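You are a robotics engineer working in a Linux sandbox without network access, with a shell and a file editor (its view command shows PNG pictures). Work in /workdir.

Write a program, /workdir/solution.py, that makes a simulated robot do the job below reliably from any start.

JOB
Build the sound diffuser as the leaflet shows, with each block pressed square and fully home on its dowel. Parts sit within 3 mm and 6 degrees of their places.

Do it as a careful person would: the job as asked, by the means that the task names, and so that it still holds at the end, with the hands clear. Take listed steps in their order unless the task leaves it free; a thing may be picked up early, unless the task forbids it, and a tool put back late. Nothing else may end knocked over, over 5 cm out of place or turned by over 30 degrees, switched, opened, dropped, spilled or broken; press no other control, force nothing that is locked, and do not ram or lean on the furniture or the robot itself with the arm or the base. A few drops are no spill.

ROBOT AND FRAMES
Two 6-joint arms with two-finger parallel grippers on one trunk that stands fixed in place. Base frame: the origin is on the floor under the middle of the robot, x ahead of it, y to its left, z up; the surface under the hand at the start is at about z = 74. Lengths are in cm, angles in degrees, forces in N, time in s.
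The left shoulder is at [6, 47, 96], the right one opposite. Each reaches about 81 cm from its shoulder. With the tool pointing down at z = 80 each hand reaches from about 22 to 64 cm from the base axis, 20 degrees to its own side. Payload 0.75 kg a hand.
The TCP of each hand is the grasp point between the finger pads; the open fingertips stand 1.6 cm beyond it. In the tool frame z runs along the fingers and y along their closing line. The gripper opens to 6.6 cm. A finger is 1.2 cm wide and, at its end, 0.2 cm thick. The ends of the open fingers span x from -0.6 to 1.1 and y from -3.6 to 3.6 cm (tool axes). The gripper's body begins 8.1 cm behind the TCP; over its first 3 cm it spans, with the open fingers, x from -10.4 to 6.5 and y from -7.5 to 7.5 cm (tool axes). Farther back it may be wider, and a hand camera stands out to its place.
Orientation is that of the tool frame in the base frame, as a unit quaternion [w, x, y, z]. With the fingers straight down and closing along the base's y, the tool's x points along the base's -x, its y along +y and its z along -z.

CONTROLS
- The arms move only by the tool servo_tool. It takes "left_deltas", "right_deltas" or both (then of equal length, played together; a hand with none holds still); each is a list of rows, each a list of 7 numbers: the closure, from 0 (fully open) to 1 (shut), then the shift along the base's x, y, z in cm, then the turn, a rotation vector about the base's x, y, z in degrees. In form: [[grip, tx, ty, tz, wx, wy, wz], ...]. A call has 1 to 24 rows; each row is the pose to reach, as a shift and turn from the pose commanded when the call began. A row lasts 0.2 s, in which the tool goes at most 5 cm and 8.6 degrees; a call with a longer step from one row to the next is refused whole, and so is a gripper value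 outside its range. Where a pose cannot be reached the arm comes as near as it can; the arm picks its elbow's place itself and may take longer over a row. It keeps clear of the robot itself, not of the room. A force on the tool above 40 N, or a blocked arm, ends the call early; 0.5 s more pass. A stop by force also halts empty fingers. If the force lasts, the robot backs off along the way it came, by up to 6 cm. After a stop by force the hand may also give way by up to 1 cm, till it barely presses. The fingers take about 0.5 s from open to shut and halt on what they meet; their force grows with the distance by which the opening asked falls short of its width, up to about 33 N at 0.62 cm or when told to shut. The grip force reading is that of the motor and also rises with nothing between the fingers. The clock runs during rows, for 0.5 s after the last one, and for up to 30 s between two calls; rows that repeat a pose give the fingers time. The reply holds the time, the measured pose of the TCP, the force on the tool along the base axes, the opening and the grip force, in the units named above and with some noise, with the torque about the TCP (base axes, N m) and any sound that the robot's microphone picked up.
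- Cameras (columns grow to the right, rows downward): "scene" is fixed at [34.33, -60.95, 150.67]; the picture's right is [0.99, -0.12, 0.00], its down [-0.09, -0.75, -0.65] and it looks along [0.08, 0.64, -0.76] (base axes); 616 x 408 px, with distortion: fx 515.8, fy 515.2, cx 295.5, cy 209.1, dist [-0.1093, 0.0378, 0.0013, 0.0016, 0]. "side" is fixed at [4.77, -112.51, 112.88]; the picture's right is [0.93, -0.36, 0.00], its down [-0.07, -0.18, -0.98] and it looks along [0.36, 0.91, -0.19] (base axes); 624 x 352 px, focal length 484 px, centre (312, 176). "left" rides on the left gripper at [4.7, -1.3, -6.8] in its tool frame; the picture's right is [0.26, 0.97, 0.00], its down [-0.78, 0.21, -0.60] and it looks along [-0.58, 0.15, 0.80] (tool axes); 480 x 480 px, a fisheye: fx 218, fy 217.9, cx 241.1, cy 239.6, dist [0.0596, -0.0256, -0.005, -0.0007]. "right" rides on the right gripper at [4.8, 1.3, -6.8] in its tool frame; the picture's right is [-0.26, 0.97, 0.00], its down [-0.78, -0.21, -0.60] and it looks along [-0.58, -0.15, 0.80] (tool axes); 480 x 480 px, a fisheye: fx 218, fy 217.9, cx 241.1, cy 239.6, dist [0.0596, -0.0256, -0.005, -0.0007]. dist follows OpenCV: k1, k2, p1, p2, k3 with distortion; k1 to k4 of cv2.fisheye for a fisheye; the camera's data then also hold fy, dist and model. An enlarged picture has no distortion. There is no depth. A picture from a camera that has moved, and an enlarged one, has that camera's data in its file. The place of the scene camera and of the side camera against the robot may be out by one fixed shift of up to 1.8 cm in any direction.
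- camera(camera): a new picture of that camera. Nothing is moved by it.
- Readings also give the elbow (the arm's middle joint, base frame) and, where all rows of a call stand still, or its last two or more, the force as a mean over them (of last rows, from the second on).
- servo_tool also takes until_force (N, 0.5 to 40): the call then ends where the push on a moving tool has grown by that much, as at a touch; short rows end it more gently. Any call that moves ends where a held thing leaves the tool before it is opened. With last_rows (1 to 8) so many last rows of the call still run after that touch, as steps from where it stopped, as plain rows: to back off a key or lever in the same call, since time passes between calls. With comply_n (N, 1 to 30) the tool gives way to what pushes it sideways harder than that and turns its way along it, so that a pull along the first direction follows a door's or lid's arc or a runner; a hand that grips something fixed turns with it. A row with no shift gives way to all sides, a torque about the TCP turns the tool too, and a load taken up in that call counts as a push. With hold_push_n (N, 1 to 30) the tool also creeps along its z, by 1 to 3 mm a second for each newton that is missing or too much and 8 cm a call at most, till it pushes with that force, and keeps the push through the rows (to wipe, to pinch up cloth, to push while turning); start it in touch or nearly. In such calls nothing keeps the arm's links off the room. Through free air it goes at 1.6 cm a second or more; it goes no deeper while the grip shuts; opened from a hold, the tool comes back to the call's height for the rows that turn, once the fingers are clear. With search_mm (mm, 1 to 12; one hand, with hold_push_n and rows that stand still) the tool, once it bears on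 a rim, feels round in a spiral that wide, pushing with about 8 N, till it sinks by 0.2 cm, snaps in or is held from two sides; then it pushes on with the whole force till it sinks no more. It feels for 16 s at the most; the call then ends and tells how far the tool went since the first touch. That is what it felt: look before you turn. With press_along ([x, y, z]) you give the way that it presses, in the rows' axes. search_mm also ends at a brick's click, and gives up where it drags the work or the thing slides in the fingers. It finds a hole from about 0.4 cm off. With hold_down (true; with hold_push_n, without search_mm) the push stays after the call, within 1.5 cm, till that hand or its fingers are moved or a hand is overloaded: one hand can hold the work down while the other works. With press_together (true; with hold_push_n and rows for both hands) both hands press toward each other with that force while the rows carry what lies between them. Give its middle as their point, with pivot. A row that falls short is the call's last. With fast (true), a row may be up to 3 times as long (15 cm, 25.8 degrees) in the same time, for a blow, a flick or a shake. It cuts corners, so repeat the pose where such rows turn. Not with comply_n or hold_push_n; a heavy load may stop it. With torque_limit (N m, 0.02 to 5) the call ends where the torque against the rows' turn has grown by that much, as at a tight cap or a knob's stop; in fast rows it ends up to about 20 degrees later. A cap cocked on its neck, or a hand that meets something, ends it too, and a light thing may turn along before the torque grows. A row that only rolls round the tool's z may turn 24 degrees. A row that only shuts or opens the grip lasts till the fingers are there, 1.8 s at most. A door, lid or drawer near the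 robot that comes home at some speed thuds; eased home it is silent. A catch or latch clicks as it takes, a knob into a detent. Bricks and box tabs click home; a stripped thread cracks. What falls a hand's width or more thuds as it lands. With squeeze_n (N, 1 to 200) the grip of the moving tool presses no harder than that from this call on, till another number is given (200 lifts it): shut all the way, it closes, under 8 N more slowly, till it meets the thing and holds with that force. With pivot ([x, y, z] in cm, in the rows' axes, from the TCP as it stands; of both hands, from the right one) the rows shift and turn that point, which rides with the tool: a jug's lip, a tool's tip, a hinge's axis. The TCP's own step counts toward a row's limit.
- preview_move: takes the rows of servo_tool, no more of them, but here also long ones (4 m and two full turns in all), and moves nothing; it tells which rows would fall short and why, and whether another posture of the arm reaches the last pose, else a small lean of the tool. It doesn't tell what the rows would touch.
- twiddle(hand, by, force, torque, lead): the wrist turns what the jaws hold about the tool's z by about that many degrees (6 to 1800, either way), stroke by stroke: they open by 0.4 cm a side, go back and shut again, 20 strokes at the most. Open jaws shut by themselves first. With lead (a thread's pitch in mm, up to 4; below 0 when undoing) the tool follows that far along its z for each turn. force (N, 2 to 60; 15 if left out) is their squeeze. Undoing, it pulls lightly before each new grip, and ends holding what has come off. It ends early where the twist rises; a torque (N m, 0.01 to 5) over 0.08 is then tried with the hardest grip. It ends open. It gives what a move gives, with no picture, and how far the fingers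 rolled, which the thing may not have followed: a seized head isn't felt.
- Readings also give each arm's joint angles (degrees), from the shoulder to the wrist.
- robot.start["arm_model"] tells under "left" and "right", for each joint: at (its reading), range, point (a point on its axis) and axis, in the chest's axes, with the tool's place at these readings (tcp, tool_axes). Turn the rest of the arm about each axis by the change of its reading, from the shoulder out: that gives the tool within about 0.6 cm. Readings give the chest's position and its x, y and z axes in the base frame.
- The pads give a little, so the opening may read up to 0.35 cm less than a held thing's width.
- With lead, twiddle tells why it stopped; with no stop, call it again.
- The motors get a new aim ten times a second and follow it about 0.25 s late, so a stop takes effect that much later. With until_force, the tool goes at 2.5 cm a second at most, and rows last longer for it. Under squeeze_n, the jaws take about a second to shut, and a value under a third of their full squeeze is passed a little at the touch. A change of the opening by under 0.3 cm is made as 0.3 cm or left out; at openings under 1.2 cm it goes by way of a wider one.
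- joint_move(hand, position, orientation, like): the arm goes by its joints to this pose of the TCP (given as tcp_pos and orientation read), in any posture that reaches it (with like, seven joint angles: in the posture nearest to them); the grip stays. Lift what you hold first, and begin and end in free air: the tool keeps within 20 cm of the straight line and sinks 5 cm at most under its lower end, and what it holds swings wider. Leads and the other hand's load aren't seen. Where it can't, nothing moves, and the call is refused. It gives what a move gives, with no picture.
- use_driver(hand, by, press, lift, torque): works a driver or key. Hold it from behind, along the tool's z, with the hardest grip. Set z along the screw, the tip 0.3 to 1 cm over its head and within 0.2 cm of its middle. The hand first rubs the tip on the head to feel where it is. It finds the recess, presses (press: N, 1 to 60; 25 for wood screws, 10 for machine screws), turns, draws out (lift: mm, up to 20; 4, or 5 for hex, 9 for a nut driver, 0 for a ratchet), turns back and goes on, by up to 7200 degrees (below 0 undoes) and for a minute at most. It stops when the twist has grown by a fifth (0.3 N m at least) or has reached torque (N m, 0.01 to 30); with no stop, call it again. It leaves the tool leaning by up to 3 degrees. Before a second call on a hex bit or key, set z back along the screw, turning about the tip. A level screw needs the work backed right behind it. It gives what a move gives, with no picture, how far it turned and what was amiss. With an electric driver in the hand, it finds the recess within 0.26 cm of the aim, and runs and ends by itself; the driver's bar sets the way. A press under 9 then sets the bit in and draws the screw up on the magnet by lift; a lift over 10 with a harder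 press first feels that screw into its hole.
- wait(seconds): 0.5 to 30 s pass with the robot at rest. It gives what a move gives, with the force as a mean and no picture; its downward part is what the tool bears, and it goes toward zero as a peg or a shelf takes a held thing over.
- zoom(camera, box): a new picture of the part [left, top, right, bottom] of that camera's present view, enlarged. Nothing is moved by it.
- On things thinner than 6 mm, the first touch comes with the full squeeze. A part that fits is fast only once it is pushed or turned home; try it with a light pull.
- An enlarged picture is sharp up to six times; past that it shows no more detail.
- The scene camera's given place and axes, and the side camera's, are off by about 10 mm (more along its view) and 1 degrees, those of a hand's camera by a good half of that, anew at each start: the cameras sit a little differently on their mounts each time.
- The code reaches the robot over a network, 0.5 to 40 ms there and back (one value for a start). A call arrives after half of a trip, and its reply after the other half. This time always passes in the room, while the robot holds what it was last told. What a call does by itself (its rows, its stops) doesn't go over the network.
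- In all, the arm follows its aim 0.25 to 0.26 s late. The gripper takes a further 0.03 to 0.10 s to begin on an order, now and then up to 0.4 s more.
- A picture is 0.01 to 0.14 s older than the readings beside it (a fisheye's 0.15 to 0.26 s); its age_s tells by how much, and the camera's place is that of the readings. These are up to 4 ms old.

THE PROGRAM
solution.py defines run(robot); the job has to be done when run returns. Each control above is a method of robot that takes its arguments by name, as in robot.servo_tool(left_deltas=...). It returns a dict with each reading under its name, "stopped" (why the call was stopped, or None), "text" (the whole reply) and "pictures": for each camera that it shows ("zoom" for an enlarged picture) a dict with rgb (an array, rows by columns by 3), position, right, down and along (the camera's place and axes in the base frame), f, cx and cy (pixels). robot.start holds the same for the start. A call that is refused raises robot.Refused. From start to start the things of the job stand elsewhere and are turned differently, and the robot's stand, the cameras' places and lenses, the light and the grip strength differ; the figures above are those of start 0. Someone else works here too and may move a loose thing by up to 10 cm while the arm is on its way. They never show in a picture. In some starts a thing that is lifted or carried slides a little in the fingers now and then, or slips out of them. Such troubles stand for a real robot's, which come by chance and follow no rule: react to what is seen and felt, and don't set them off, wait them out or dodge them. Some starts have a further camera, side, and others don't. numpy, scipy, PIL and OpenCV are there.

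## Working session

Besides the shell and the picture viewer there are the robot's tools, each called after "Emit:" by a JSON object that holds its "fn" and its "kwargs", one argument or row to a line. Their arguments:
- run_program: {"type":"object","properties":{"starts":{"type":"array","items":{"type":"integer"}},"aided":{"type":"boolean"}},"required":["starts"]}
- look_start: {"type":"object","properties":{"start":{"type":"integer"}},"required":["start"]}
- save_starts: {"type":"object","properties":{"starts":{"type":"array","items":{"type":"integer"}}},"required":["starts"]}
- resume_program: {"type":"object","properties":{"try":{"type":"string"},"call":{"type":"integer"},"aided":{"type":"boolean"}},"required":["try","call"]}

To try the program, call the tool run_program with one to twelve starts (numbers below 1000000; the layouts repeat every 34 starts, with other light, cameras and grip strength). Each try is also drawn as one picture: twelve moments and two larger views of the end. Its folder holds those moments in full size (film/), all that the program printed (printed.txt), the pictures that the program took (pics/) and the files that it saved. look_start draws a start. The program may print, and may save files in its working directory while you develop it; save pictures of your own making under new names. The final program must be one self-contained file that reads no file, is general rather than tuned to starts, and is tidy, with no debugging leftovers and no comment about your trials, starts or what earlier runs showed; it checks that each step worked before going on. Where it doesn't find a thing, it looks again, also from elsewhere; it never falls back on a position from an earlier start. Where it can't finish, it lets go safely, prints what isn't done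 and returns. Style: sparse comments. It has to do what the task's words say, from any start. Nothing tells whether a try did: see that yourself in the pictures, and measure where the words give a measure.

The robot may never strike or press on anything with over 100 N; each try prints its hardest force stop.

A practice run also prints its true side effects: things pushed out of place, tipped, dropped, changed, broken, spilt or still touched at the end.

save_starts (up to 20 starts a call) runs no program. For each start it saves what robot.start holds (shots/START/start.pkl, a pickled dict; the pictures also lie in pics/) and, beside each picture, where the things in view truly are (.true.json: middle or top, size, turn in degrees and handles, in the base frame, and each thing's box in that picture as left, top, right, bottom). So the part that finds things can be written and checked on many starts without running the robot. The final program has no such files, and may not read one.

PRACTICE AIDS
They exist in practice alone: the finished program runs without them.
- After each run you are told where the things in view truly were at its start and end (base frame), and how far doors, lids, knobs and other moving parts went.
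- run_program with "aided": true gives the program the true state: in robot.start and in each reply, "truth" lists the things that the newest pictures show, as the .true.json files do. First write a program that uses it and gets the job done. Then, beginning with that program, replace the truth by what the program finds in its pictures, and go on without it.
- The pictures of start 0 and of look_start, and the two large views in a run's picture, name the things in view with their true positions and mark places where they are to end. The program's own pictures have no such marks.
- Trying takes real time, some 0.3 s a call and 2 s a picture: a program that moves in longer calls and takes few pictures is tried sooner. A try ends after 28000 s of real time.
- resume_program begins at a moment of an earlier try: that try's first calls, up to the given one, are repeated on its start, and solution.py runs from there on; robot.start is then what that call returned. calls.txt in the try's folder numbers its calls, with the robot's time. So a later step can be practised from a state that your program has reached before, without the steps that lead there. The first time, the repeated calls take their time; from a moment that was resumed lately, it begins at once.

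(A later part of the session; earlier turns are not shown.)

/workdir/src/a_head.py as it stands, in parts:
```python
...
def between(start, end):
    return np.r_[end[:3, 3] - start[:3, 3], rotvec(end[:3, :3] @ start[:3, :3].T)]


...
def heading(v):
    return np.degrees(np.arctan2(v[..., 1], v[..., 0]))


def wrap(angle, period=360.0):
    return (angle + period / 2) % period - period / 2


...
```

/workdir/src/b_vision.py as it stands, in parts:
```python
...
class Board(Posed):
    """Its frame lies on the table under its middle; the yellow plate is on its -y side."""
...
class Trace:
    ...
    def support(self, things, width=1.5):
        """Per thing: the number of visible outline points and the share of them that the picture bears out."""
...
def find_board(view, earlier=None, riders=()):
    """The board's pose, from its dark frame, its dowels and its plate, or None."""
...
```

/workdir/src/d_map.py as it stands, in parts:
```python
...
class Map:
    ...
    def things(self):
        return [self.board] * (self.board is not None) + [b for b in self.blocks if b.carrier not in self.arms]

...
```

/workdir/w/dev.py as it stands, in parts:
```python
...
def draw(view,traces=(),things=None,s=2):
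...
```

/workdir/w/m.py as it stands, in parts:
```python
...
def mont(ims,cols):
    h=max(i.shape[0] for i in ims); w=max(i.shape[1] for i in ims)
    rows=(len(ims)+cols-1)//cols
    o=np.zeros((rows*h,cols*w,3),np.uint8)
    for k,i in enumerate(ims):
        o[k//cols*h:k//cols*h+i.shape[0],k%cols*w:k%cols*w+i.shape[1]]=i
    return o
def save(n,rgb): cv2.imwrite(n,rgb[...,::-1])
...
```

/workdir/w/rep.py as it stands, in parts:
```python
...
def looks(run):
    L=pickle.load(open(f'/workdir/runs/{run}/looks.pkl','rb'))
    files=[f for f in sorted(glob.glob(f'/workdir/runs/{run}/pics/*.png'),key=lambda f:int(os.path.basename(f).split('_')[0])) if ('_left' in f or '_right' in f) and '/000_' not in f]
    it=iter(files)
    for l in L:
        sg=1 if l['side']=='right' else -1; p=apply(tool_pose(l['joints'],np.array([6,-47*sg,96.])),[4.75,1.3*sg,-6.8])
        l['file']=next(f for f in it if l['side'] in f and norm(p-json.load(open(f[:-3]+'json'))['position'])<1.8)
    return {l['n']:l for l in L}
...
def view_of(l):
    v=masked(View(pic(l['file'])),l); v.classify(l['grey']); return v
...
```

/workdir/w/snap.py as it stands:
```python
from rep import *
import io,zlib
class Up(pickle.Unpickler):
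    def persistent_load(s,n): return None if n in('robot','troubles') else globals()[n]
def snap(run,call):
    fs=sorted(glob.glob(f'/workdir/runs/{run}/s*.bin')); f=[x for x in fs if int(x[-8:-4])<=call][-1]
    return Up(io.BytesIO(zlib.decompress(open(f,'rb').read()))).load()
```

View /workdir/w/a.png

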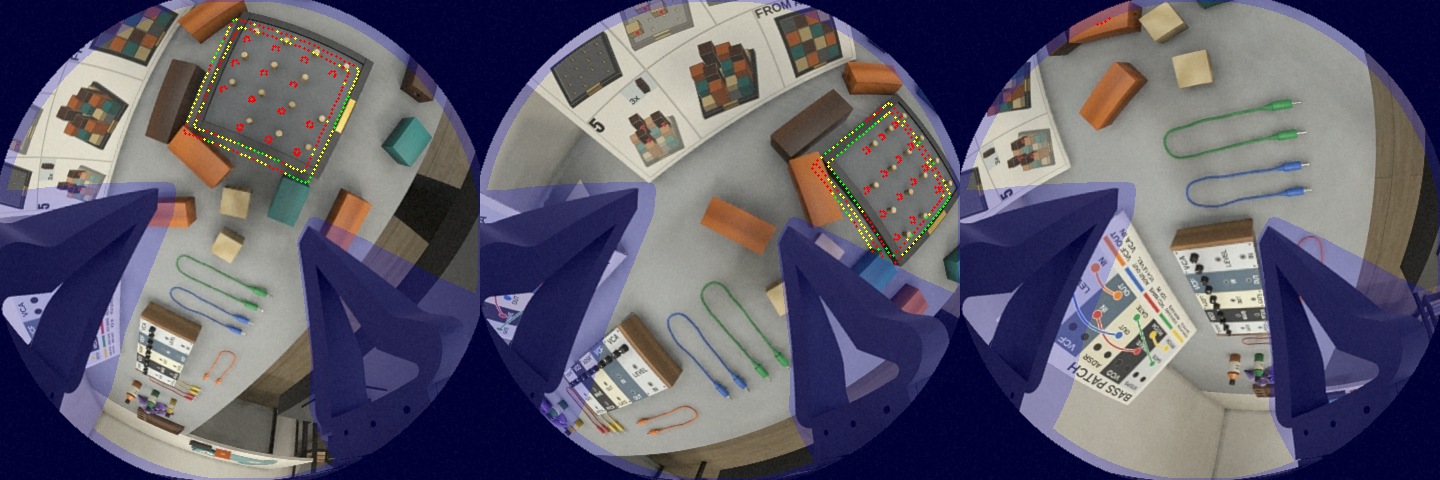

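```bash
cd /workdir/w; cat > t1.py <<'E'
from snap import *
L=looks('021_start3'); ims=[]
v=view_of(L[8]); B=Board(L[8]['board']); a0=adjust
def adjust(views,things,movers,cov,sch,*k):
    p=things[0].pose; r=a0(views,things,movers,cov,sch,*k); c,s=r[0][0].support(things); print(p[:3,3],heading(p[:3,0]).round(),'->',between(p,things[0].pose),c,s)
    if abs(wrap(heading(p[:3,0])+90))<45: ims.append(draw(v,r[0],things,s=2)[:420,330:790])
    return r
find_board(v,B.pose); save('a.png',mont(ims,3))
E
python t1.py
```

```text
Traceback (most recent call last):
  File "/workdir/w/t1.py", line 8, in <module>
    find_board(v,B.pose); save('a.png',mont(ims,3))
                                       ~~~~^^^^^^^
  File "/workdir/w/m.py", line 4, in mont
    h=max(i.shape[0] for i in ims); w=max(i.shape[1] for i in ims)
ValueError: max() iterable argument is empty
```

View /workdir/w/a.png

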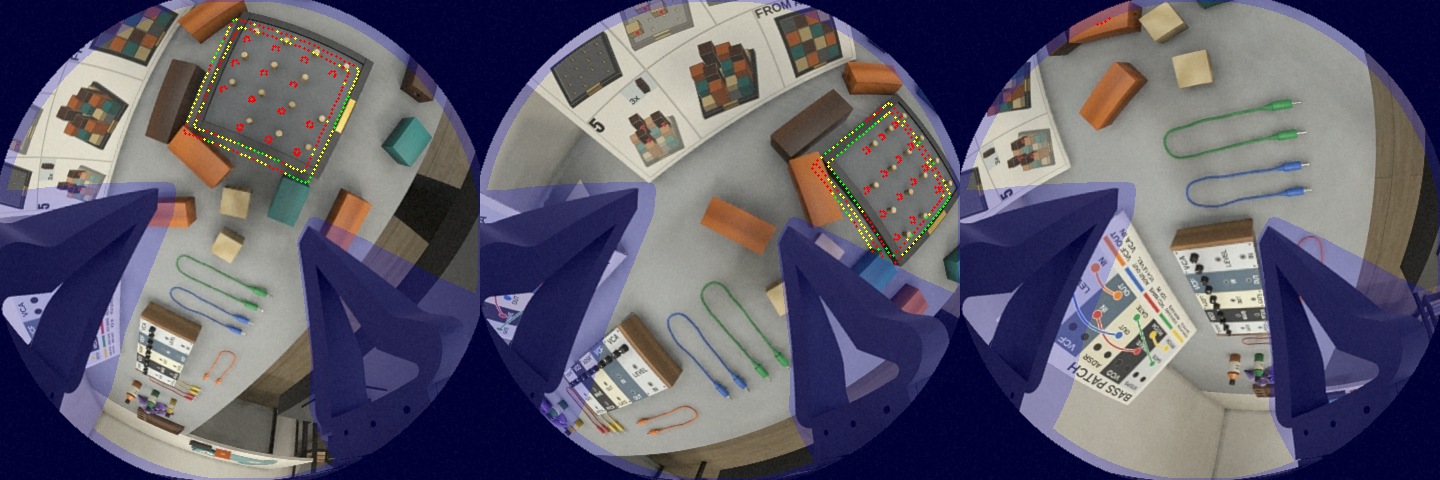

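```bash
cd /workdir/src; wc -l *.py; cat a_head.py b_vision.py
```

```text
   152 a_head.py
   581 b_vision.py
   216 c_arm.py
   259 d_map.py
   378 e_plan.py
   459 f_job.py
    19 x1.py
    26 x2.py
    36 x3.py
    21 x4.py
    67 x5.py
    32 x6.py
    17 x7.py
    27 x8.py
    88 x_base.py
    19 x_dev.py
    98 x_log.py
  2495 total
"""Builds the sound diffuser of the leaflet: 14 blocks pressed onto the dowels of the board."""
import itertools

import cv2
import numpy as np
from scipy.linalg import block_diag
from scipy.spatial.transform import Rotation

TABLE = 74.0
SIDE = 4.0
LENGTH = {"cream": 3.0, "teal": 6.0, "orange": 9.0, "brown": 12.0}
STEPS = ("cream", "teal", "orange", "brown")
# The leaflet's view from above; the yellow plate lies below the last row.
PLAN = ((None, "brown", "orange", "cream"),
        ("orange", "cream", "teal", "brown"),
        ("teal", "brown", "cream", "orange"),
        ("cream", "orange", None, "teal"))
CELLS = [(r, c) for r in range(4) for c in range(4) if PLAN[r][c]]
COUNT = {kind: sum(row.count(kind) for row in PLAN) for kind in STEPS}
PITCH, OUTER, INNER = 4.15, 9.55, 8.35
FEET, FLOOR, RIM, DOWEL_TOP, DOWEL_RADIUS = 0.3, 2.0, 2.5, 3.5, 0.38
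EX, EY, EZ = np.eye(3)


# ---------------------------------------------------------------- geometry

def rot(vector):
    return Rotation.from_rotvec(np.radians(vector)).as_matrix()


def rotvec(matrix):
    return np.degrees(Rotation.from_matrix(matrix).as_rotvec())


def axis_rot(axis, angle):
    """Rotation matrices about a coordinate axis, for one angle or an array of them."""
    a = np.radians(angle)
    i, j = (axis + 1) % 3, (axis + 2) % 3
    out = np.zeros(np.shape(a) + (3, 3))
    out[..., axis, axis] = 1
    out[..., i, i] = out[..., j, j] = np.cos(a)
    out[..., j, i] = np.sin(a)
    out[..., i, j] = -np.sin(a)
    return out


def rx(angle):
    return axis_rot(0, angle)


def ry(angle):
    return axis_rot(1, angle)


def rz(angle):
    return axis_rot(2, angle)


def frame(rotation=np.eye(3), origin=(0, 0, 0)):
    rotation, origin = np.asarray(rotation), np.asarray(origin, float)
    out = np.zeros(np.broadcast_shapes(rotation.shape[:-2], origin.shape[:-1]) + (4, 4))
    out[..., :3, :3], out[..., :3, 3], out[..., 3, 3] = rotation, origin, 1
    return out


def inverse(pose):
    back = np.swapaxes(pose[..., :3, :3], -1, -2)
    return frame(back, -(back @ pose[..., :3, 3:])[..., 0])


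def apply(pose, points):
    return np.asarray(points) @ pose[:3, :3].T + pose[:3, 3]


def nudged(pose, step):
    """The pose shifted by step[:3] and turned about its own origin by step[3:], in world axes."""
    step = np.asarray(step, float)
    turns = rot(step[..., 3:].reshape(-1, 3)).reshape(step.shape[:-1] + (3, 3))
    return frame(turns @ pose[..., :3, :3], pose[..., :3, 3] + step[..., :3])


def shifted(pose, shift):
    return frame(pose[..., :3, :3], pose[..., :3, 3] + np.asarray(shift, float))


def between(start, end):
    return np.r_[end[:3, 3] - start[:3, 3], rotvec(end[:3, :3] @ start[:3, :3].T)]


def norm(v):
    return np.linalg.norm(v, axis=-1)


def unit(v):
    return v / np.maximum(norm(v), 1e-9)[..., None]


def heading(v):
    return np.degrees(np.arctan2(v[..., 1], v[..., 0]))


def wrap(angle, period=360.0):
    return (angle + period / 2) % period - period / 2


def cell_centre(cell):
    return np.array([(cell[1] - 1.5) * PITCH, (1.5 - cell[0]) * PITCH, 0.0])


def seat_pose(kind, cell):
    """In the board's frame."""
    return frame(origin=cell_centre(cell) + (FLOOR + LENGTH[kind] / 2) * EZ)


def spread(*errors):
    return np.diag(np.square(np.array(errors, float)))


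def resting(shift, turn):
    return spread(shift, shift, 0.003, 0.01, 0.01, turn)


def lattice(half, counts):
    return np.array(list(itertools.product(*[np.linspace(-h, h, n) for h, n in zip(half, counts)])))


def ground(step, height=TABLE):
    """A grid over the part of the table that the arms can reach."""
    x, y = np.meshgrid(np.arange(24, 80, step), np.arange(-66, 66, step), indexing="ij")
    return np.stack([x, y, np.full_like(x, height, float)], -1)


MESH = 0.25
GRID = ground(MESH)


def on_grid(points):
    return tuple(np.clip((points[..., k] - GRID[0, 0, k]) / MESH + 0.5, 0, GRID.shape[k] - 1).astype(int) for k in (0, 1))


def grown(layer, radius):
    return cv2.dilate(layer, cv2.getStructuringElement(cv2.MORPH_ELLIPSE, (2 * round(radius / MESH) + 1,) * 2))


def shrunk(mask, radius):
    return 1 - grown(1 - mask, radius)


def footprint(corners, margin=0.0):
    mask = np.zeros(GRID.shape[:2], np.uint8)
    cv2.fillConvexPoly(mask, cv2.convexHull(np.int32(np.column_stack(on_grid(corners)[::-1]))), 1)
    return grown(mask, margin)

# ---------------------------------------------------------------- things

def box_edges(half, lift=0.0):
    """Rows of start, end and the two face normals for the twelve edges of a box."""
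    out = []
    for a in range(3):
        b, c = (a + 1) % 3, (a + 2) % 3
        for sb, sc in itertools.product((-1, 1), repeat=2):
            first, second = sb * np.eye(3)[b], sc * np.eye(3)[c]
            middle = first * half[b] + second * half[c] + lift * EZ
            run = np.eye(3)[a] * half[a]
            out.append([middle - run, middle + run, first, second])
    return np.array(out)


CORNERS = np.array(list(itertools.product((-1, 1), repeat=3)), float)


class Posed:
    """Something with a pose that a fit may shift and turn."""
    size = 6
    carrier, proven = None, False

    def nudge(self, step):
        self.pose = nudged(self.pose, step)


class Block(Posed):
    """Its frame lies in its middle; z runs from the hole to the top."""
    DRIFT = resting(0.02, 0.15)

    def __init__(self, kind, pose):
        self.kind, self.local = kind, pose
        self.length = LENGTH[kind]
        self.half = np.array([SIDE, SIDE, self.length]) / 2
        self.edges = box_edges(self.half)
        self.cell, self.failures = None, []
        self.presses = self.peeks = self.stuck = 0
        self.hole_odds = self.trust = 0.0

    @property
    def pose(self):
        return self.carrier.pose @ self.local if self.carrier else self.local

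    @pose.setter
    def pose(self, pose):
        self.local = inverse(self.carrier.pose) @ pose if self.carrier else pose

    def ride(self, carrier):
        pose = self.pose
        self.carrier = carrier
        self.pose = pose

    def weigh_hole(self, odds):
        """Adds evidence that the hole is where the frame has it, and turns the frame round if need be."""
        self.hole_odds = np.clip(self.hole_odds + odds, -8, 8)
        if self.hole_odds < 0:
            self.local, self.hole_odds = self.local @ frame(rx(180)), -self.hole_odds

    def setbacks(self, poses, turns=False):
        """A cost for each pose near which something has failed with this block."""
        tried = np.reshape(self.failures, (-1, 1, 4, 4))
        near = norm((tried - poses)[..., :3, 3]) < 4
        return 1.5 * (near & (not turns or norm((tried - poses)[..., :3, :3]).sum(-1) < 0.7)).sum(0)

    def boxes(self):
        return [(self.pose, self.half)]

    def corners(self):
        return apply(self.pose, CORNERS * self.half)

    def points(self):
        return apply(self.pose, lattice(self.half, (3, 3, 5)))

    def outline(self, eye):
        return self.edges, np.full(12, CLASSES.index(self.kind))


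class Board(Posed):
    """Its frame lies on the table under its middle; the yellow plate is on its -y side."""
    kind = "board"
    DRIFT = resting(0.02, 0.05)

    def __init__(self, pose):
        self.pose, self.trust, self.plate_odds = pose, 0.0, np.zeros(4)
        self.dowels = np.array([cell_centre(c) for c in CELLS])
        inner = []
        for turn in rz(np.arange(4) * 90.0):
            ends = np.array([[INNER, -INNER, RIM], [INNER, INNER, RIM], EZ, -EX])
            inner.append(ends @ turn.T)
        self.edges = np.concatenate([box_edges([OUTER, OUTER, (RIM - FEET) / 2], (RIM + FEET) / 2), inner])

    def boxes(self):
        out = [(self.pose @ frame(origin=FLOOR / 2 * EZ), np.array([OUTER, OUTER, FLOOR / 2]))]
        for turn in rz(np.arange(4) * 90.0):
            middle = turn @ [(OUTER + INNER) / 2, 0, RIM / 2]
            out.append((self.pose @ frame(turn, middle), np.array([(OUTER - INNER) / 2, OUTER, RIM / 2])))
        return out

    def corners(self):
        return apply(self.pose, (CORNERS + EZ) * [OUTER, OUTER, RIM / 2])

    def outline(self, eye):
        """The frame's edges and, as seen from eye, the flanks and heads of the dowels."""
        toward = unit((eye - self.dowels) * [1, 1, 0])
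        across = np.cross(EZ, toward)
        up = np.broadcast_to(EZ, toward.shape)
        shoulder = self.dowels + (DOWEL_TOP - 0.08) * EZ
        steep = unit(eye - shoulder)[:, 2:] > 0.97
        rows = []
        for sign in (-1, 1):
            flank = sign * across * DOWEL_RADIUS
            rows.append([self.dowels + flank + (FLOOR + 0.3) * EZ, shoulder + flank, toward, sign * across - toward])
        for angle in (-60, 0, 60, 120, 180, 240):
            out = -toward @ rz(angle).T
            run = 0.16 * np.cross(EZ, out)
            point = shoulder + DOWEL_RADIUS * out
            shown = steep | (abs(angle) < 90)
            rows.append([point - run * shown, point + run * shown, up, out - 3 * up])
        rows = np.concatenate([np.stack(r, axis=1) for r in rows])
        kinds = np.r_[np.full(len(self.edges), NEUTRAL), np.full(len(rows), CLASSES.index("cream"))]
        return np.concatenate([self.edges, rows]), kinds


def hidden(points, eye, boxes):
    """Which of the points lie behind one of the boxes as seen from eye."""
    if not boxes:
        return np.zeros(len(points), bool)
    poses = np.array([b[0] for b in boxes])
    halves = np.array([b[1] for b in boxes])[:, None] - 0.03
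    start = (points[None] - poses[:, None, :3, 3]) @ poses[:, :3, :3]
    run = (eye - points)[None] @ poses[:, :3, :3]
    run = np.where(np.abs(run) < 1e-9, 1e-9, run)
    a, b = (-halves - start) / run, (halves - start) / run
    enter, leave = np.minimum(a, b).max(-1), np.maximum(a, b).min(-1)
    return ((enter < leave) & (leave > 0) & (enter < 1)).any(0)


# ---------------------------------------------------------------- pictures

CLASSES = ("cream", "teal", "orange", "brown", "neutral", "wood")
NEUTRAL = 4
# Log red and log blue against green, relative to the grey table, and log lightness relative to the picture.
# Rows of class, means, spreads and correlations; second rows stand for sheen, warm light and dark grey.
SHADES = (("cream", (0.135, -0.29, -0.35), (0.035, 0.06, 0.6), (-0.65, -0.35, 0.2)),
          ("teal", (-0.55, -0.03, -0.75), (0.2, 0.065, 0.6), (-0.2, -0.15, 0.35)),
          ("orange", (0.58, -0.56, -0.85), (0.09, 0.17, 0.5), (-0.8, -0.2, 0.1)),
          ("orange", (0.47, -0.34, -0.9), (0.08, 0.09, 0.5), (-0.8, -0.4, 0.3)),
          ("brown", (0.26, -0.17, -1.25), (0.075, 0.075, 0.45), (-0.75, -0.35, 0.35)),
          ("brown", (0.36, -0.33, -1.75), (0.07, 0.09, 0.35), (-0.6, -0.15, 0.1)),
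          ("neutral", (0.0, 0.01, -0.1), (0.04, 0.045, 0.5), (-0.2, 0, 0)),
          ("neutral", (0.015, 0.01, -1.2), (0.04, 0.045, 0.6), (-0.2, 0, 0)),
          ("wood", (0.195, -0.275, -0.1), (0.03, 0.045, 0.35), (-0.55, -0.35, 0.2)))


class View(Posed):
    """A picture with its lens and its pose (camera to world)."""

    def __init__(self, picture):
        self.rgb = np.asarray(picture["rgb"], np.float32)
        self.focal = np.array([picture["f"], picture.get("fy", picture["f"])], float)
        self.centre = np.array([picture["cx"], picture["cy"]], float)
        self.model, self.dist = picture.get("model"), picture.get("dist")
        u, _, vt = np.linalg.svd(np.column_stack([picture[k] for k in ("right", "down", "along")]))
        self.pose = frame(u @ vt, picture["position"])
        self.clear = np.zeros(self.rgb.shape[:2], np.uint8)
        self.clear[2:-2, 2:-2] = 1
        if self.model == "fisheye":
            rows, columns = np.indices(self.clear.shape)
            self.clear[np.hypot(columns - self.centre[0], rows - self.centre[1]) > 1.1 * self.focal[0]] = 0
        self.hue = self.shares = None

    def lens(self, points):
        """Pixels of points given in the camera's frame."""
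        xy, z = points[..., :2], points[..., 2]
        if self.model == "fisheye":
            r = np.maximum(norm(xy), 1e-9)
            angle = np.arctan2(r, z)
            bent = angle * np.polyval(np.r_[self.dist[::-1], 1], np.minimum(angle, 1.3) ** 2)
            flat = xy * (bent / r)[..., None]
        else:
            flat = xy / np.maximum(z, 1e-3)[..., None]
            if self.model == "radial":
                k1, k2, p1, p2, k3 = self.dist
                x, y = flat[..., 0], flat[..., 1]
                r2 = np.minimum(x * x + y * y, 1.0)
                skew = np.stack([2 * p1 * x * y + p2 * (r2 + 2 * x * x), p1 * (r2 + 2 * y * y) + 2 * p2 * x * y], -1)
                flat = flat * np.polyval([k3, k2, k1, 1], r2)[..., None] + skew * (r2 < 1)[..., None]
        return flat * self.focal + self.centre

    def project(self, points):
        return self.lens((np.asarray(points) - self.pose[:3, 3]) @ self.pose[:3, :3])

    def rays(self, pixels):
        flat = (np.asarray(pixels, float) - self.centre) / self.focal
        guess = flat.copy()
        for _ in range(6):
            if self.model == "fisheye":
                r = np.maximum(norm(guess), 1e-9)[..., None]
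                local = np.concatenate([guess * np.sin(r) / r, np.cos(r)], -1)
            else:
                local = np.concatenate([guess, np.ones_like(guess[..., :1])], -1)
            guess += flat - (self.lens(local) - self.centre) / self.focal
        return unit(local) @ self.pose[:3, :3].T

    def on_plane(self, pixels, height):
        rays = self.rays(pixels)
        return self.pose[:3, 3] + rays * ((height - self.pose[2, 3]) / np.minimum(rays[..., 2], -1e-3))[..., None]

    def pick(self, image, pixels):
        """Interpolated values at the pixels; zero outside the picture."""
        flat = np.clip(pixels, -9, 9999).reshape(-1, 2).astype(np.float32)
        count = len(flat)
        grid = np.resize(flat, (count // 1000 + 1, 1000, 2)) if count else np.zeros((1, 1, 2), np.float32)
        values = cv2.remap(image, grid, None, cv2.INTER_LINEAR)
        return values.reshape((-1,) + image.shape[2:])[:count].reshape(pixels.shape[:-1] + image.shape[2:])

    def is_clear(self, pixels):
        return self.pick(self.clear, pixels) > 0

    def hull(self, corners):
        """The outline in pixels of a convex thing."""
        steps = np.linspace(0, 1, 9)[:, None, None]
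        pairs = np.array(list(itertools.combinations(corners, 2)))
        pixels = self.project(pairs[:, 0] + steps * (pairs[:, 1] - pairs[:, 0])).reshape(-1, 2)
        return cv2.convexHull(np.clip(pixels, -3000, 3000).round().astype(np.int32))

    def cover(self, mask, corners, value, margin=0):
        outline = self.hull(corners)
< truncated lines 402-488 >
...= steps[6:-6] + 0.25 * np.clip((right - left) / np.maximum(2 * middle - left - right, 1e-6), -1, 1)
        best = np.argsort(-score, axis=1)[:, :4]
        rows = np.arange(count)[:, None]
        self.offsets, self.scores = offset[rows, best], score[rows, best]

    def residuals(self, things, width):
        """For each point: its place, the way to the likeliest picture edge, and the weight of that."""
        poses = np.array([t.pose for t in things])[self.owner]
        points = np.einsum("eij,ej->ei", poses[:, :3, :3], self.local) + poses[:, :3, 3]
        moved = ((self.view.project(points) - self.pixels) * self.normal).sum(1)
        gaps = self.offsets - moved[:, None]
        weights = self.scores / (1 + (gaps / width) ** 2) ** 2
        best = weights.argmax(1)[:, None]
        return points, np.take_along_axis(gaps, best, 1)[:, 0], np.take_along_axis(weights, best, 1)[:, 0]

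    def support(self, things, width=1.5):
        """Per thing: the number of visible outline points and the share of them that the picture bears out."""
        _, gaps, weights = self.residuals(things, width)
        outline = ~self.crease
        count = np.bincount(self.owner[outline], minlength=len(things))
        good = np.bincount(self.owner[outline], np.minimum(weights[outline] / 0.3, 1), len(things))
        return count, good / np.maximum(count, 1)


def adjust(views, things, movers, covariance, schedule, others=(), moved=None):
    """Shifts the movers till the edges of the things meet those in the pictures.

    covariance is that of the movers' errors (cm and degrees, world axes) and schedule lists how many
    pixels each pass searches. Returns the last traces and the new covariance.
    """
    starts = np.cumsum([0] + [m.size for m in movers])
    slot = dict(zip(movers, starts))
    stiffness = np.linalg.inv(covariance)
    moved = np.zeros(starts[-1]) if moved is None else moved
    owners = [t if t in slot else t.carrier if t.carrier in slot else None for t in things]
    columns = np.array([slot.get(o, -1) for o in owners])
    for reach in schedule:
        boxes = [b for t in (*things, *others) for b in t.boxes()]
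        traces = [Trace(v, things, boxes, reach) for v in views]
        for width in np.geomspace(max(reach * 0.8, 1.3), max(reach * 0.35, 1.0), 4):
            matrix, pull = stiffness.copy(), -stiffness @ moved
            origins = np.array([(o or t).pose[:3, 3] for o, t in zip(owners, things)])
            for trace in traces:
                view = trace.view
                points, gaps, weights = trace.residuals(things, width)
                shifts = view.project(points[:, None] + 1e-3 * np.eye(3)) - view.project(points)[:, None]
                slope = np.einsum("eij,ej->ei", shifts, trace.normal) / 1e-3
                rows = np.zeros((len(points), len(moved)))
                if view in slot:
                    lever = points - view.pose[:3, 3]
                    rows[:, slot[view]:slot[view] + 6] = -np.c_[slope, np.radians(np.cross(lever, slope))]
                free = np.flatnonzero(columns[trace.owner] >= 0)
                lever = points[free] - origins[trace.owner[free]]
                rows[free[:, None], columns[trace.owner[free], None] + np.arange(6)] = \
                    np.c_[slope[free], np.radians(np.cross(lever, slope[free]))]
                weighted = rows.T * weights / width ** 2
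                matrix += weighted @ rows
                pull += weighted @ gaps
            step = np.linalg.solve(matrix, pull)
            moved = moved + step
            for m in movers:
                m.nudge(step[slot[m]:slot[m] + m.size])
    return traces, np.linalg.inv(matrix)


SCATTER = np.random.default_rng(0).normal(size=(2000, 6)) * np.linspace(0, 1.3, 2000)[:, None] ** 0.3


def best_step(view, things, others, mover, covariance):
    """Of many likely steps of the mover, the one that puts the things' colours where the picture has them."""
    trace = Trace(view, things, [b for t in (*things, *others) for b in t.boxes()], 1)
    use = np.flatnonzero(~trace.crease & (trace.kinds != NEUTRAL))
    if len(use) < 12:
        return np.zeros(6)
    use = use[::len(use) // 250 + 1]
    points, inset, kinds = trace.residuals(things, 1)[0][use], 3.0 * trace.normal[use], trace.kinds[use]
    steps = SCATTER @ np.linalg.cholesky(covariance).T
    change = nudged(mover.pose, steps) @ inverse(mover.pose)
    to_view = inverse(view.pose) @ (inverse(change) if mover is view else change)
    pixels = view.lens(np.einsum("sij,pj->psi", to_view[:, :3, :3], points) + to_view[:, :3, 3])
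    gain = view.share(kinds, pixels - inset[:, None]) - view.share(kinds, pixels + inset[:, None])
    return steps[np.argmax(gain.mean(0) - 0.001 * norm(SCATTER) ** 2)]


def fit(view, thing, others, covariance, reach=8):
    """Fits one thing to a picture; returns the share of its outline that is borne out."""
    traces, _ = adjust([view], [thing], [thing], covariance, (reach, reach / 2, 2), others)
    count, support = traces[0].support([thing])
    return support[0] * min(1.0, count[0] / 15)


# ---------------------------------------------------------------- finding things

def plate_evidence(view, pose, boxes):
    """For each quarter turn of the board's frame: 1 if the yellow plate shows where it would lie, -1 if not."""
    plate = np.array([[x, -(OUTER + INNER) / 2, RIM + 0.05] for x in np.linspace(-1.5, 1.5, 5)])
    points = apply(pose, plate @ rz(-90.0 * np.arange(4))).reshape(-1, 3)
    pixels = view.project(points)
    hue = view.pick(view.chroma(), pixels)
    yellow = (hue[:, 1] < -0.55) & (hue[:, 0] < 0.45)
    return (view.is_clear(pixels) * ~hidden(points, view.pose[:3, 3], boxes) * (2 * yellow - 1)).reshape(4, 5).mean(1)


def find_board(view, earlier=None, riders=()):
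    """The board's pose, from its dark frame, its dowels and its plate, or None."""
    step, points = 0.7, ground(0.7, TABLE + RIM - 0.5)
    pixels = view.project(points)
    clear = np.float32(view.is_clear(pixels))
    light = np.log(view.pick(cv2.blur(view.rgb[..., 1], (3, 3)), pixels) + 5)
    neutral = view.pick(view.shares[NEUTRAL], pixels)
    padded = [np.pad(a, 24) for a in (clear, light, neutral)]

    def beside(offset):
        i, j = 24 + np.round(offset[:2] / step).astype(int)
        return [a[i:i + clear.shape[0], j:j + clear.shape[1]] for a in padded]

    guesses = []
    for yaw in range(0, 90, 4):
        gain, seen = np.zeros((2,) + clear.shape)
        for turn, along in itertools.product(rz(yaw + 90.0 * np.arange(4)), np.linspace(-8, 8, 7)):
            inner, outer = beside(turn @ [OUTER - 0.9, along, 0]), beside(turn @ [OUTER + 1.6, along, 0])
            gain += inner[0] * outer[0] * inner[2] * np.clip(outer[1] - inner[1], -0.3, 0.6)
            seen += inner[0] * outer[0]
        score = gain / (seen + 8)
        guesses.append((score.max(), yaw, points.reshape(-1, 3)[score.argmax()]))
    best, found = 0.0, None
    for _, yaw, point in sorted(guesses, key=lambda g: -g[0])[:3]:
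        for turn in rz(yaw + 90.0 * np.arange(4)):
            board = Board(frame(turn, [*point[:2], TABLE]))
            twins = [Block(b.kind, b.local) for b in riders]
            for twin in twins:
                twin.carrier = board
            things = [board] + twins
            traces, _ = adjust([view], things, [board], spread(1, 1, 1, 2, 2, 4), (12, 7, 4, 2))
            count, support = traces[0].support(things)
            alike = earlier is not None and earlier[:3, 0] @ board.pose[:3, 0] > 0.7
            seen = count @ support / (count.sum() + 20)
            score = seen + 0.3 * plate_evidence(view, board.pose, [])[0] + 0.2 * alike
            if seen > 0.6 and score > best:
                best, found = score, board.pose
    return found


def outline_gain(view, kind, poses, free):
    """For each pose of a block: how well its outline parts the block's colour from the rest."""
    block, own = Block(kind, None), view.shares[CLASSES.index(kind)]
    start, end, first, second = block.edges.transpose(1, 0, 2)
    eyes = (inverse(poses) @ view.pose[:, 3])[:, None, :3] - start
    pose, edge = np.nonzero(((eyes * first).sum(-1) > 0) != ((eyes * second).sum(-1) > 0))
    along = start[edge, None] + np.array([0.14, 0.38, 0.62, 0.86])[:, None] * (end - start)[edge, None]
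    outward = 0.35 * (first + second)[edge, None]
    to_view = (inverse(view.pose) @ poses)[pose]
    inner, outer = (view.lens(p @ to_view[:, :3, :3].transpose(0, 2, 1) + to_view[:, None, :3, 3])
                    for p in (along - outward, along + outward))
    weight = (view.pick(free, inner) > 0) * view.is_clear(outer) * norm(end - start)[edge, None]
    contrast = norm(np.log(view.pick(view.rgb, inner) + 10) - np.log(view.pick(view.rgb, outer) + 10))
    gain = view.pick(own, inner) * np.clip(np.maximum(1 - view.pick(own, outer), 0.8 * contrast), 0, 1)
    seen = np.bincount(pose, weight.sum(1), len(poses))
    whole = np.bincount(pose, 4 * norm(end - start)[edge], len(poses))
    return np.bincount(pose, (gain * weight).sum(1), len(poses)) / np.maximum(seen, 0.75 * whole + 1e-6)


def unexplained(view, kind, known):
    free = view.clear.copy()
    for thing in known:
        if thing.kind == kind:
            view.cover(free, thing.corners(), 0)
    return free


def find_blocks(view, kind, known, area):
    """Blocks of a kind that rest on that area of the table and are none of the known things, each with its support."""
    free, own = unexplained(view, kind, known), view.shares[CLASSES.index(kind)]
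    poses = []
    for height, turns in ((SIDE / 2, rz(np.arange(0, 180, 10)) @ ry(90)), (LENGTH[kind] / 2, rz(np.arange(0, 90, 10)))):
        middles = ground(0.7, TABLE + height).reshape(-1, 3)
        middles = middles[(norm(middles - view.pose[:3, 3]) < 55) & (area[on_grid(middles)] > 0)]
        middles = middles[view.pick(own * free, view.project(middles)) > 0.3]
        core = view.pick(own * free, view.project(middles[:, None] + 1.1 * np.vstack([np.eye(3), -np.eye(3)]))).mean(1)
        ring = view.pick(own, view.project(middles[:, None] + 7 * rz(np.arange(0, 360, 30))[..., 0])).mean(1)
        order = np.argsort(ring - core)[:300]
        poses.append(frame(turns, middles[order[(core - ring / 2)[order] > 0.35], None]).reshape(-1, 4, 4))
    poses, found = np.concatenate(poses), []
    if not len(poses):
        return found
    gains = outline_gain(view, kind, poses, free) + 0.08 * (kind == "cream") * poses[:, 2, 2]
    for _ in range(10):
        if gains.max() < 0.35:
            break
        block = Block(kind, poses[gains.argmax()])
        gains[norm(poses[:, :3, 3] - block.pose[:3, 3]) < 1.5] = 0
        others = known + [b for b, _ in found]
        support = fit(view, block, others, resting(0.5, 5))
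        if kind == "cream" and block.pose[2, 2] < 0.5:
            upright = Block(kind, frame(rz(heading(block.pose[:3, 2])), block.pose[:3, 3] - 0.5 * EZ))
            seen = fit(view, upright, others, resting(0.7, 5), 12)
            block, support = (upright, seen) if seen > support - 0.12 else (block, support)
        if support > 0.55 and not any(overlap(block, other) for other in others):
            found.append((block, support))
            view.cover(free, block.corners(), 0)
            gains *= view.pick(free, view.project(poses[:, :3, 3]))
    return found


def find_stray(view, kind, known, area, seats, dice):
    """Like find_blocks, for one block that is at one of the seats or has come to lie any way on other things."""
    free = unexplained(view, kind, known)
    blobs = cv2.erode(np.uint8(view.shares[CLASSES.index(kind)] * free > 0.5), np.ones((9, 9)))
    pixels = np.argwhere(blobs)[:, ::-1]
    if len(pixels) < 20:
        return []
    middles = view.on_plane(dice.choice(pixels, 200000), TABLE + dice.uniform(2, 17, 200000))
    beside = np.any([footprint(t.corners(), 3.0) for t in known], axis=0) * area
    middles = middles[(beside[on_grid(middles)] > 0) & (norm(middles - view.pose[:3, 3]) < 40)][:30000]
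    if len(middles) < 100:
        return []
    poses = frame(Rotation.from_quat(dice.normal(size=(len(middles), 4))).as_matrix(), middles)
    for keep, scale in ((400, 1.0), (200, 0.7), (100, 0.45), (60, 0.3)):
        poses = poses[np.argsort(-outline_gain(view, kind, poses, free))[:keep]]
        steps = dice.normal(size=(6000 // keep, len(poses), 6)) * scale * [0.6, 0.6, 1.2, 12, 12, 12]
        poses = np.concatenate([poses, nudged(poses, steps).reshape(-1, 4, 4)])
    found = []
    for pose in [*poses[np.argsort(-outline_gain(view, kind, poses, free))[:200:20]], *seats]:
        block = Block(kind, pose)
        support = fit(view, block, known, spread(1, 1, 1, 10, 10, 10))
        if support > 0.7 and block.corners()[:, 2].min() > TABLE - 0.7 and not any(overlap(block, t) for t in known):
            found.append((block, support))
    return sorted(found, key=lambda f: -f[1])[:1]


def overlap(block, other):
    points = apply(block.pose, np.vstack([CORNERS * (block.half - 0.7), np.linspace(-EZ, EZ, 7) * (block.half - 1)]))
    return any((np.abs(apply(inverse(pose), points)) < half).all(1).any() for pose, half in other.boxes())


DISC = np.stack(np.meshgrid(np.linspace(-1.5, 1.5, 25), np.linspace(-1.5, 1.5, 25)), -1)


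class EndFace:
    """The end of a block that faces the camera, as far as it shows."""

    def __init__(self, view, block, boxes):
        eye = apply(inverse(block.pose), view.pose[:3, 3])
        self.end = np.sign(eye[2])
        sight = eye - self.end * block.half * EZ
        facing = self.end * unit(sight)[2]
        self.points = apply(block.pose, np.dstack([DISC, np.full(DISC.shape[:2], self.end * block.half[2])]))
        self.span = facing / norm(sight)
        self.shown = facing > 0.25 and self.span > 0.008
        if self.shown:
            covered = hidden(self.points.reshape(-1, 3), view.pose[:3, 3], boxes).reshape(DISC.shape[:2])
            free = view.is_clear(view.project(self.points)) & ~covered
            self.ring = free & (norm(DISC) > 0.9) & (norm(DISC) < 1.35)
            self.shown = free[norm(DISC) < 0.9].all() and self.ring.sum() > 130

    def evidence(self, view):
        """Log odds that the hole is in the block's -z end; unlike a shadow, it is crisp and only in the middle."""
        sharpness = self.span * view.focal[0]
        smooth = cv2.GaussianBlur(view.rgb.sum(-1), (0, 0), max(0.3, 0.05 * sharpness))
        detail = np.log(view.pick(smooth, view.project(self.points)) + 15)
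        for _ in range(2):
            detail -= cv2.GaussianBlur(detail, (0, 0), 2.8, borderType=cv2.BORDER_REPLICATE)
        spot, grain = np.sqrt(np.mean(detail[norm(DISC) < 0.65] ** 2)), np.percentile(np.abs(detail[self.ring]), 68)
        weight = np.interp(grain, [0.07, 0.14], [1, 0]) * np.interp(sharpness, [2.8, 6], [0, 1])
        return -self.end * weight * np.clip(6 * np.log(spot / np.hypot(0.06, 1.45 * grain) + 1e-6), -3.2, 4)
```

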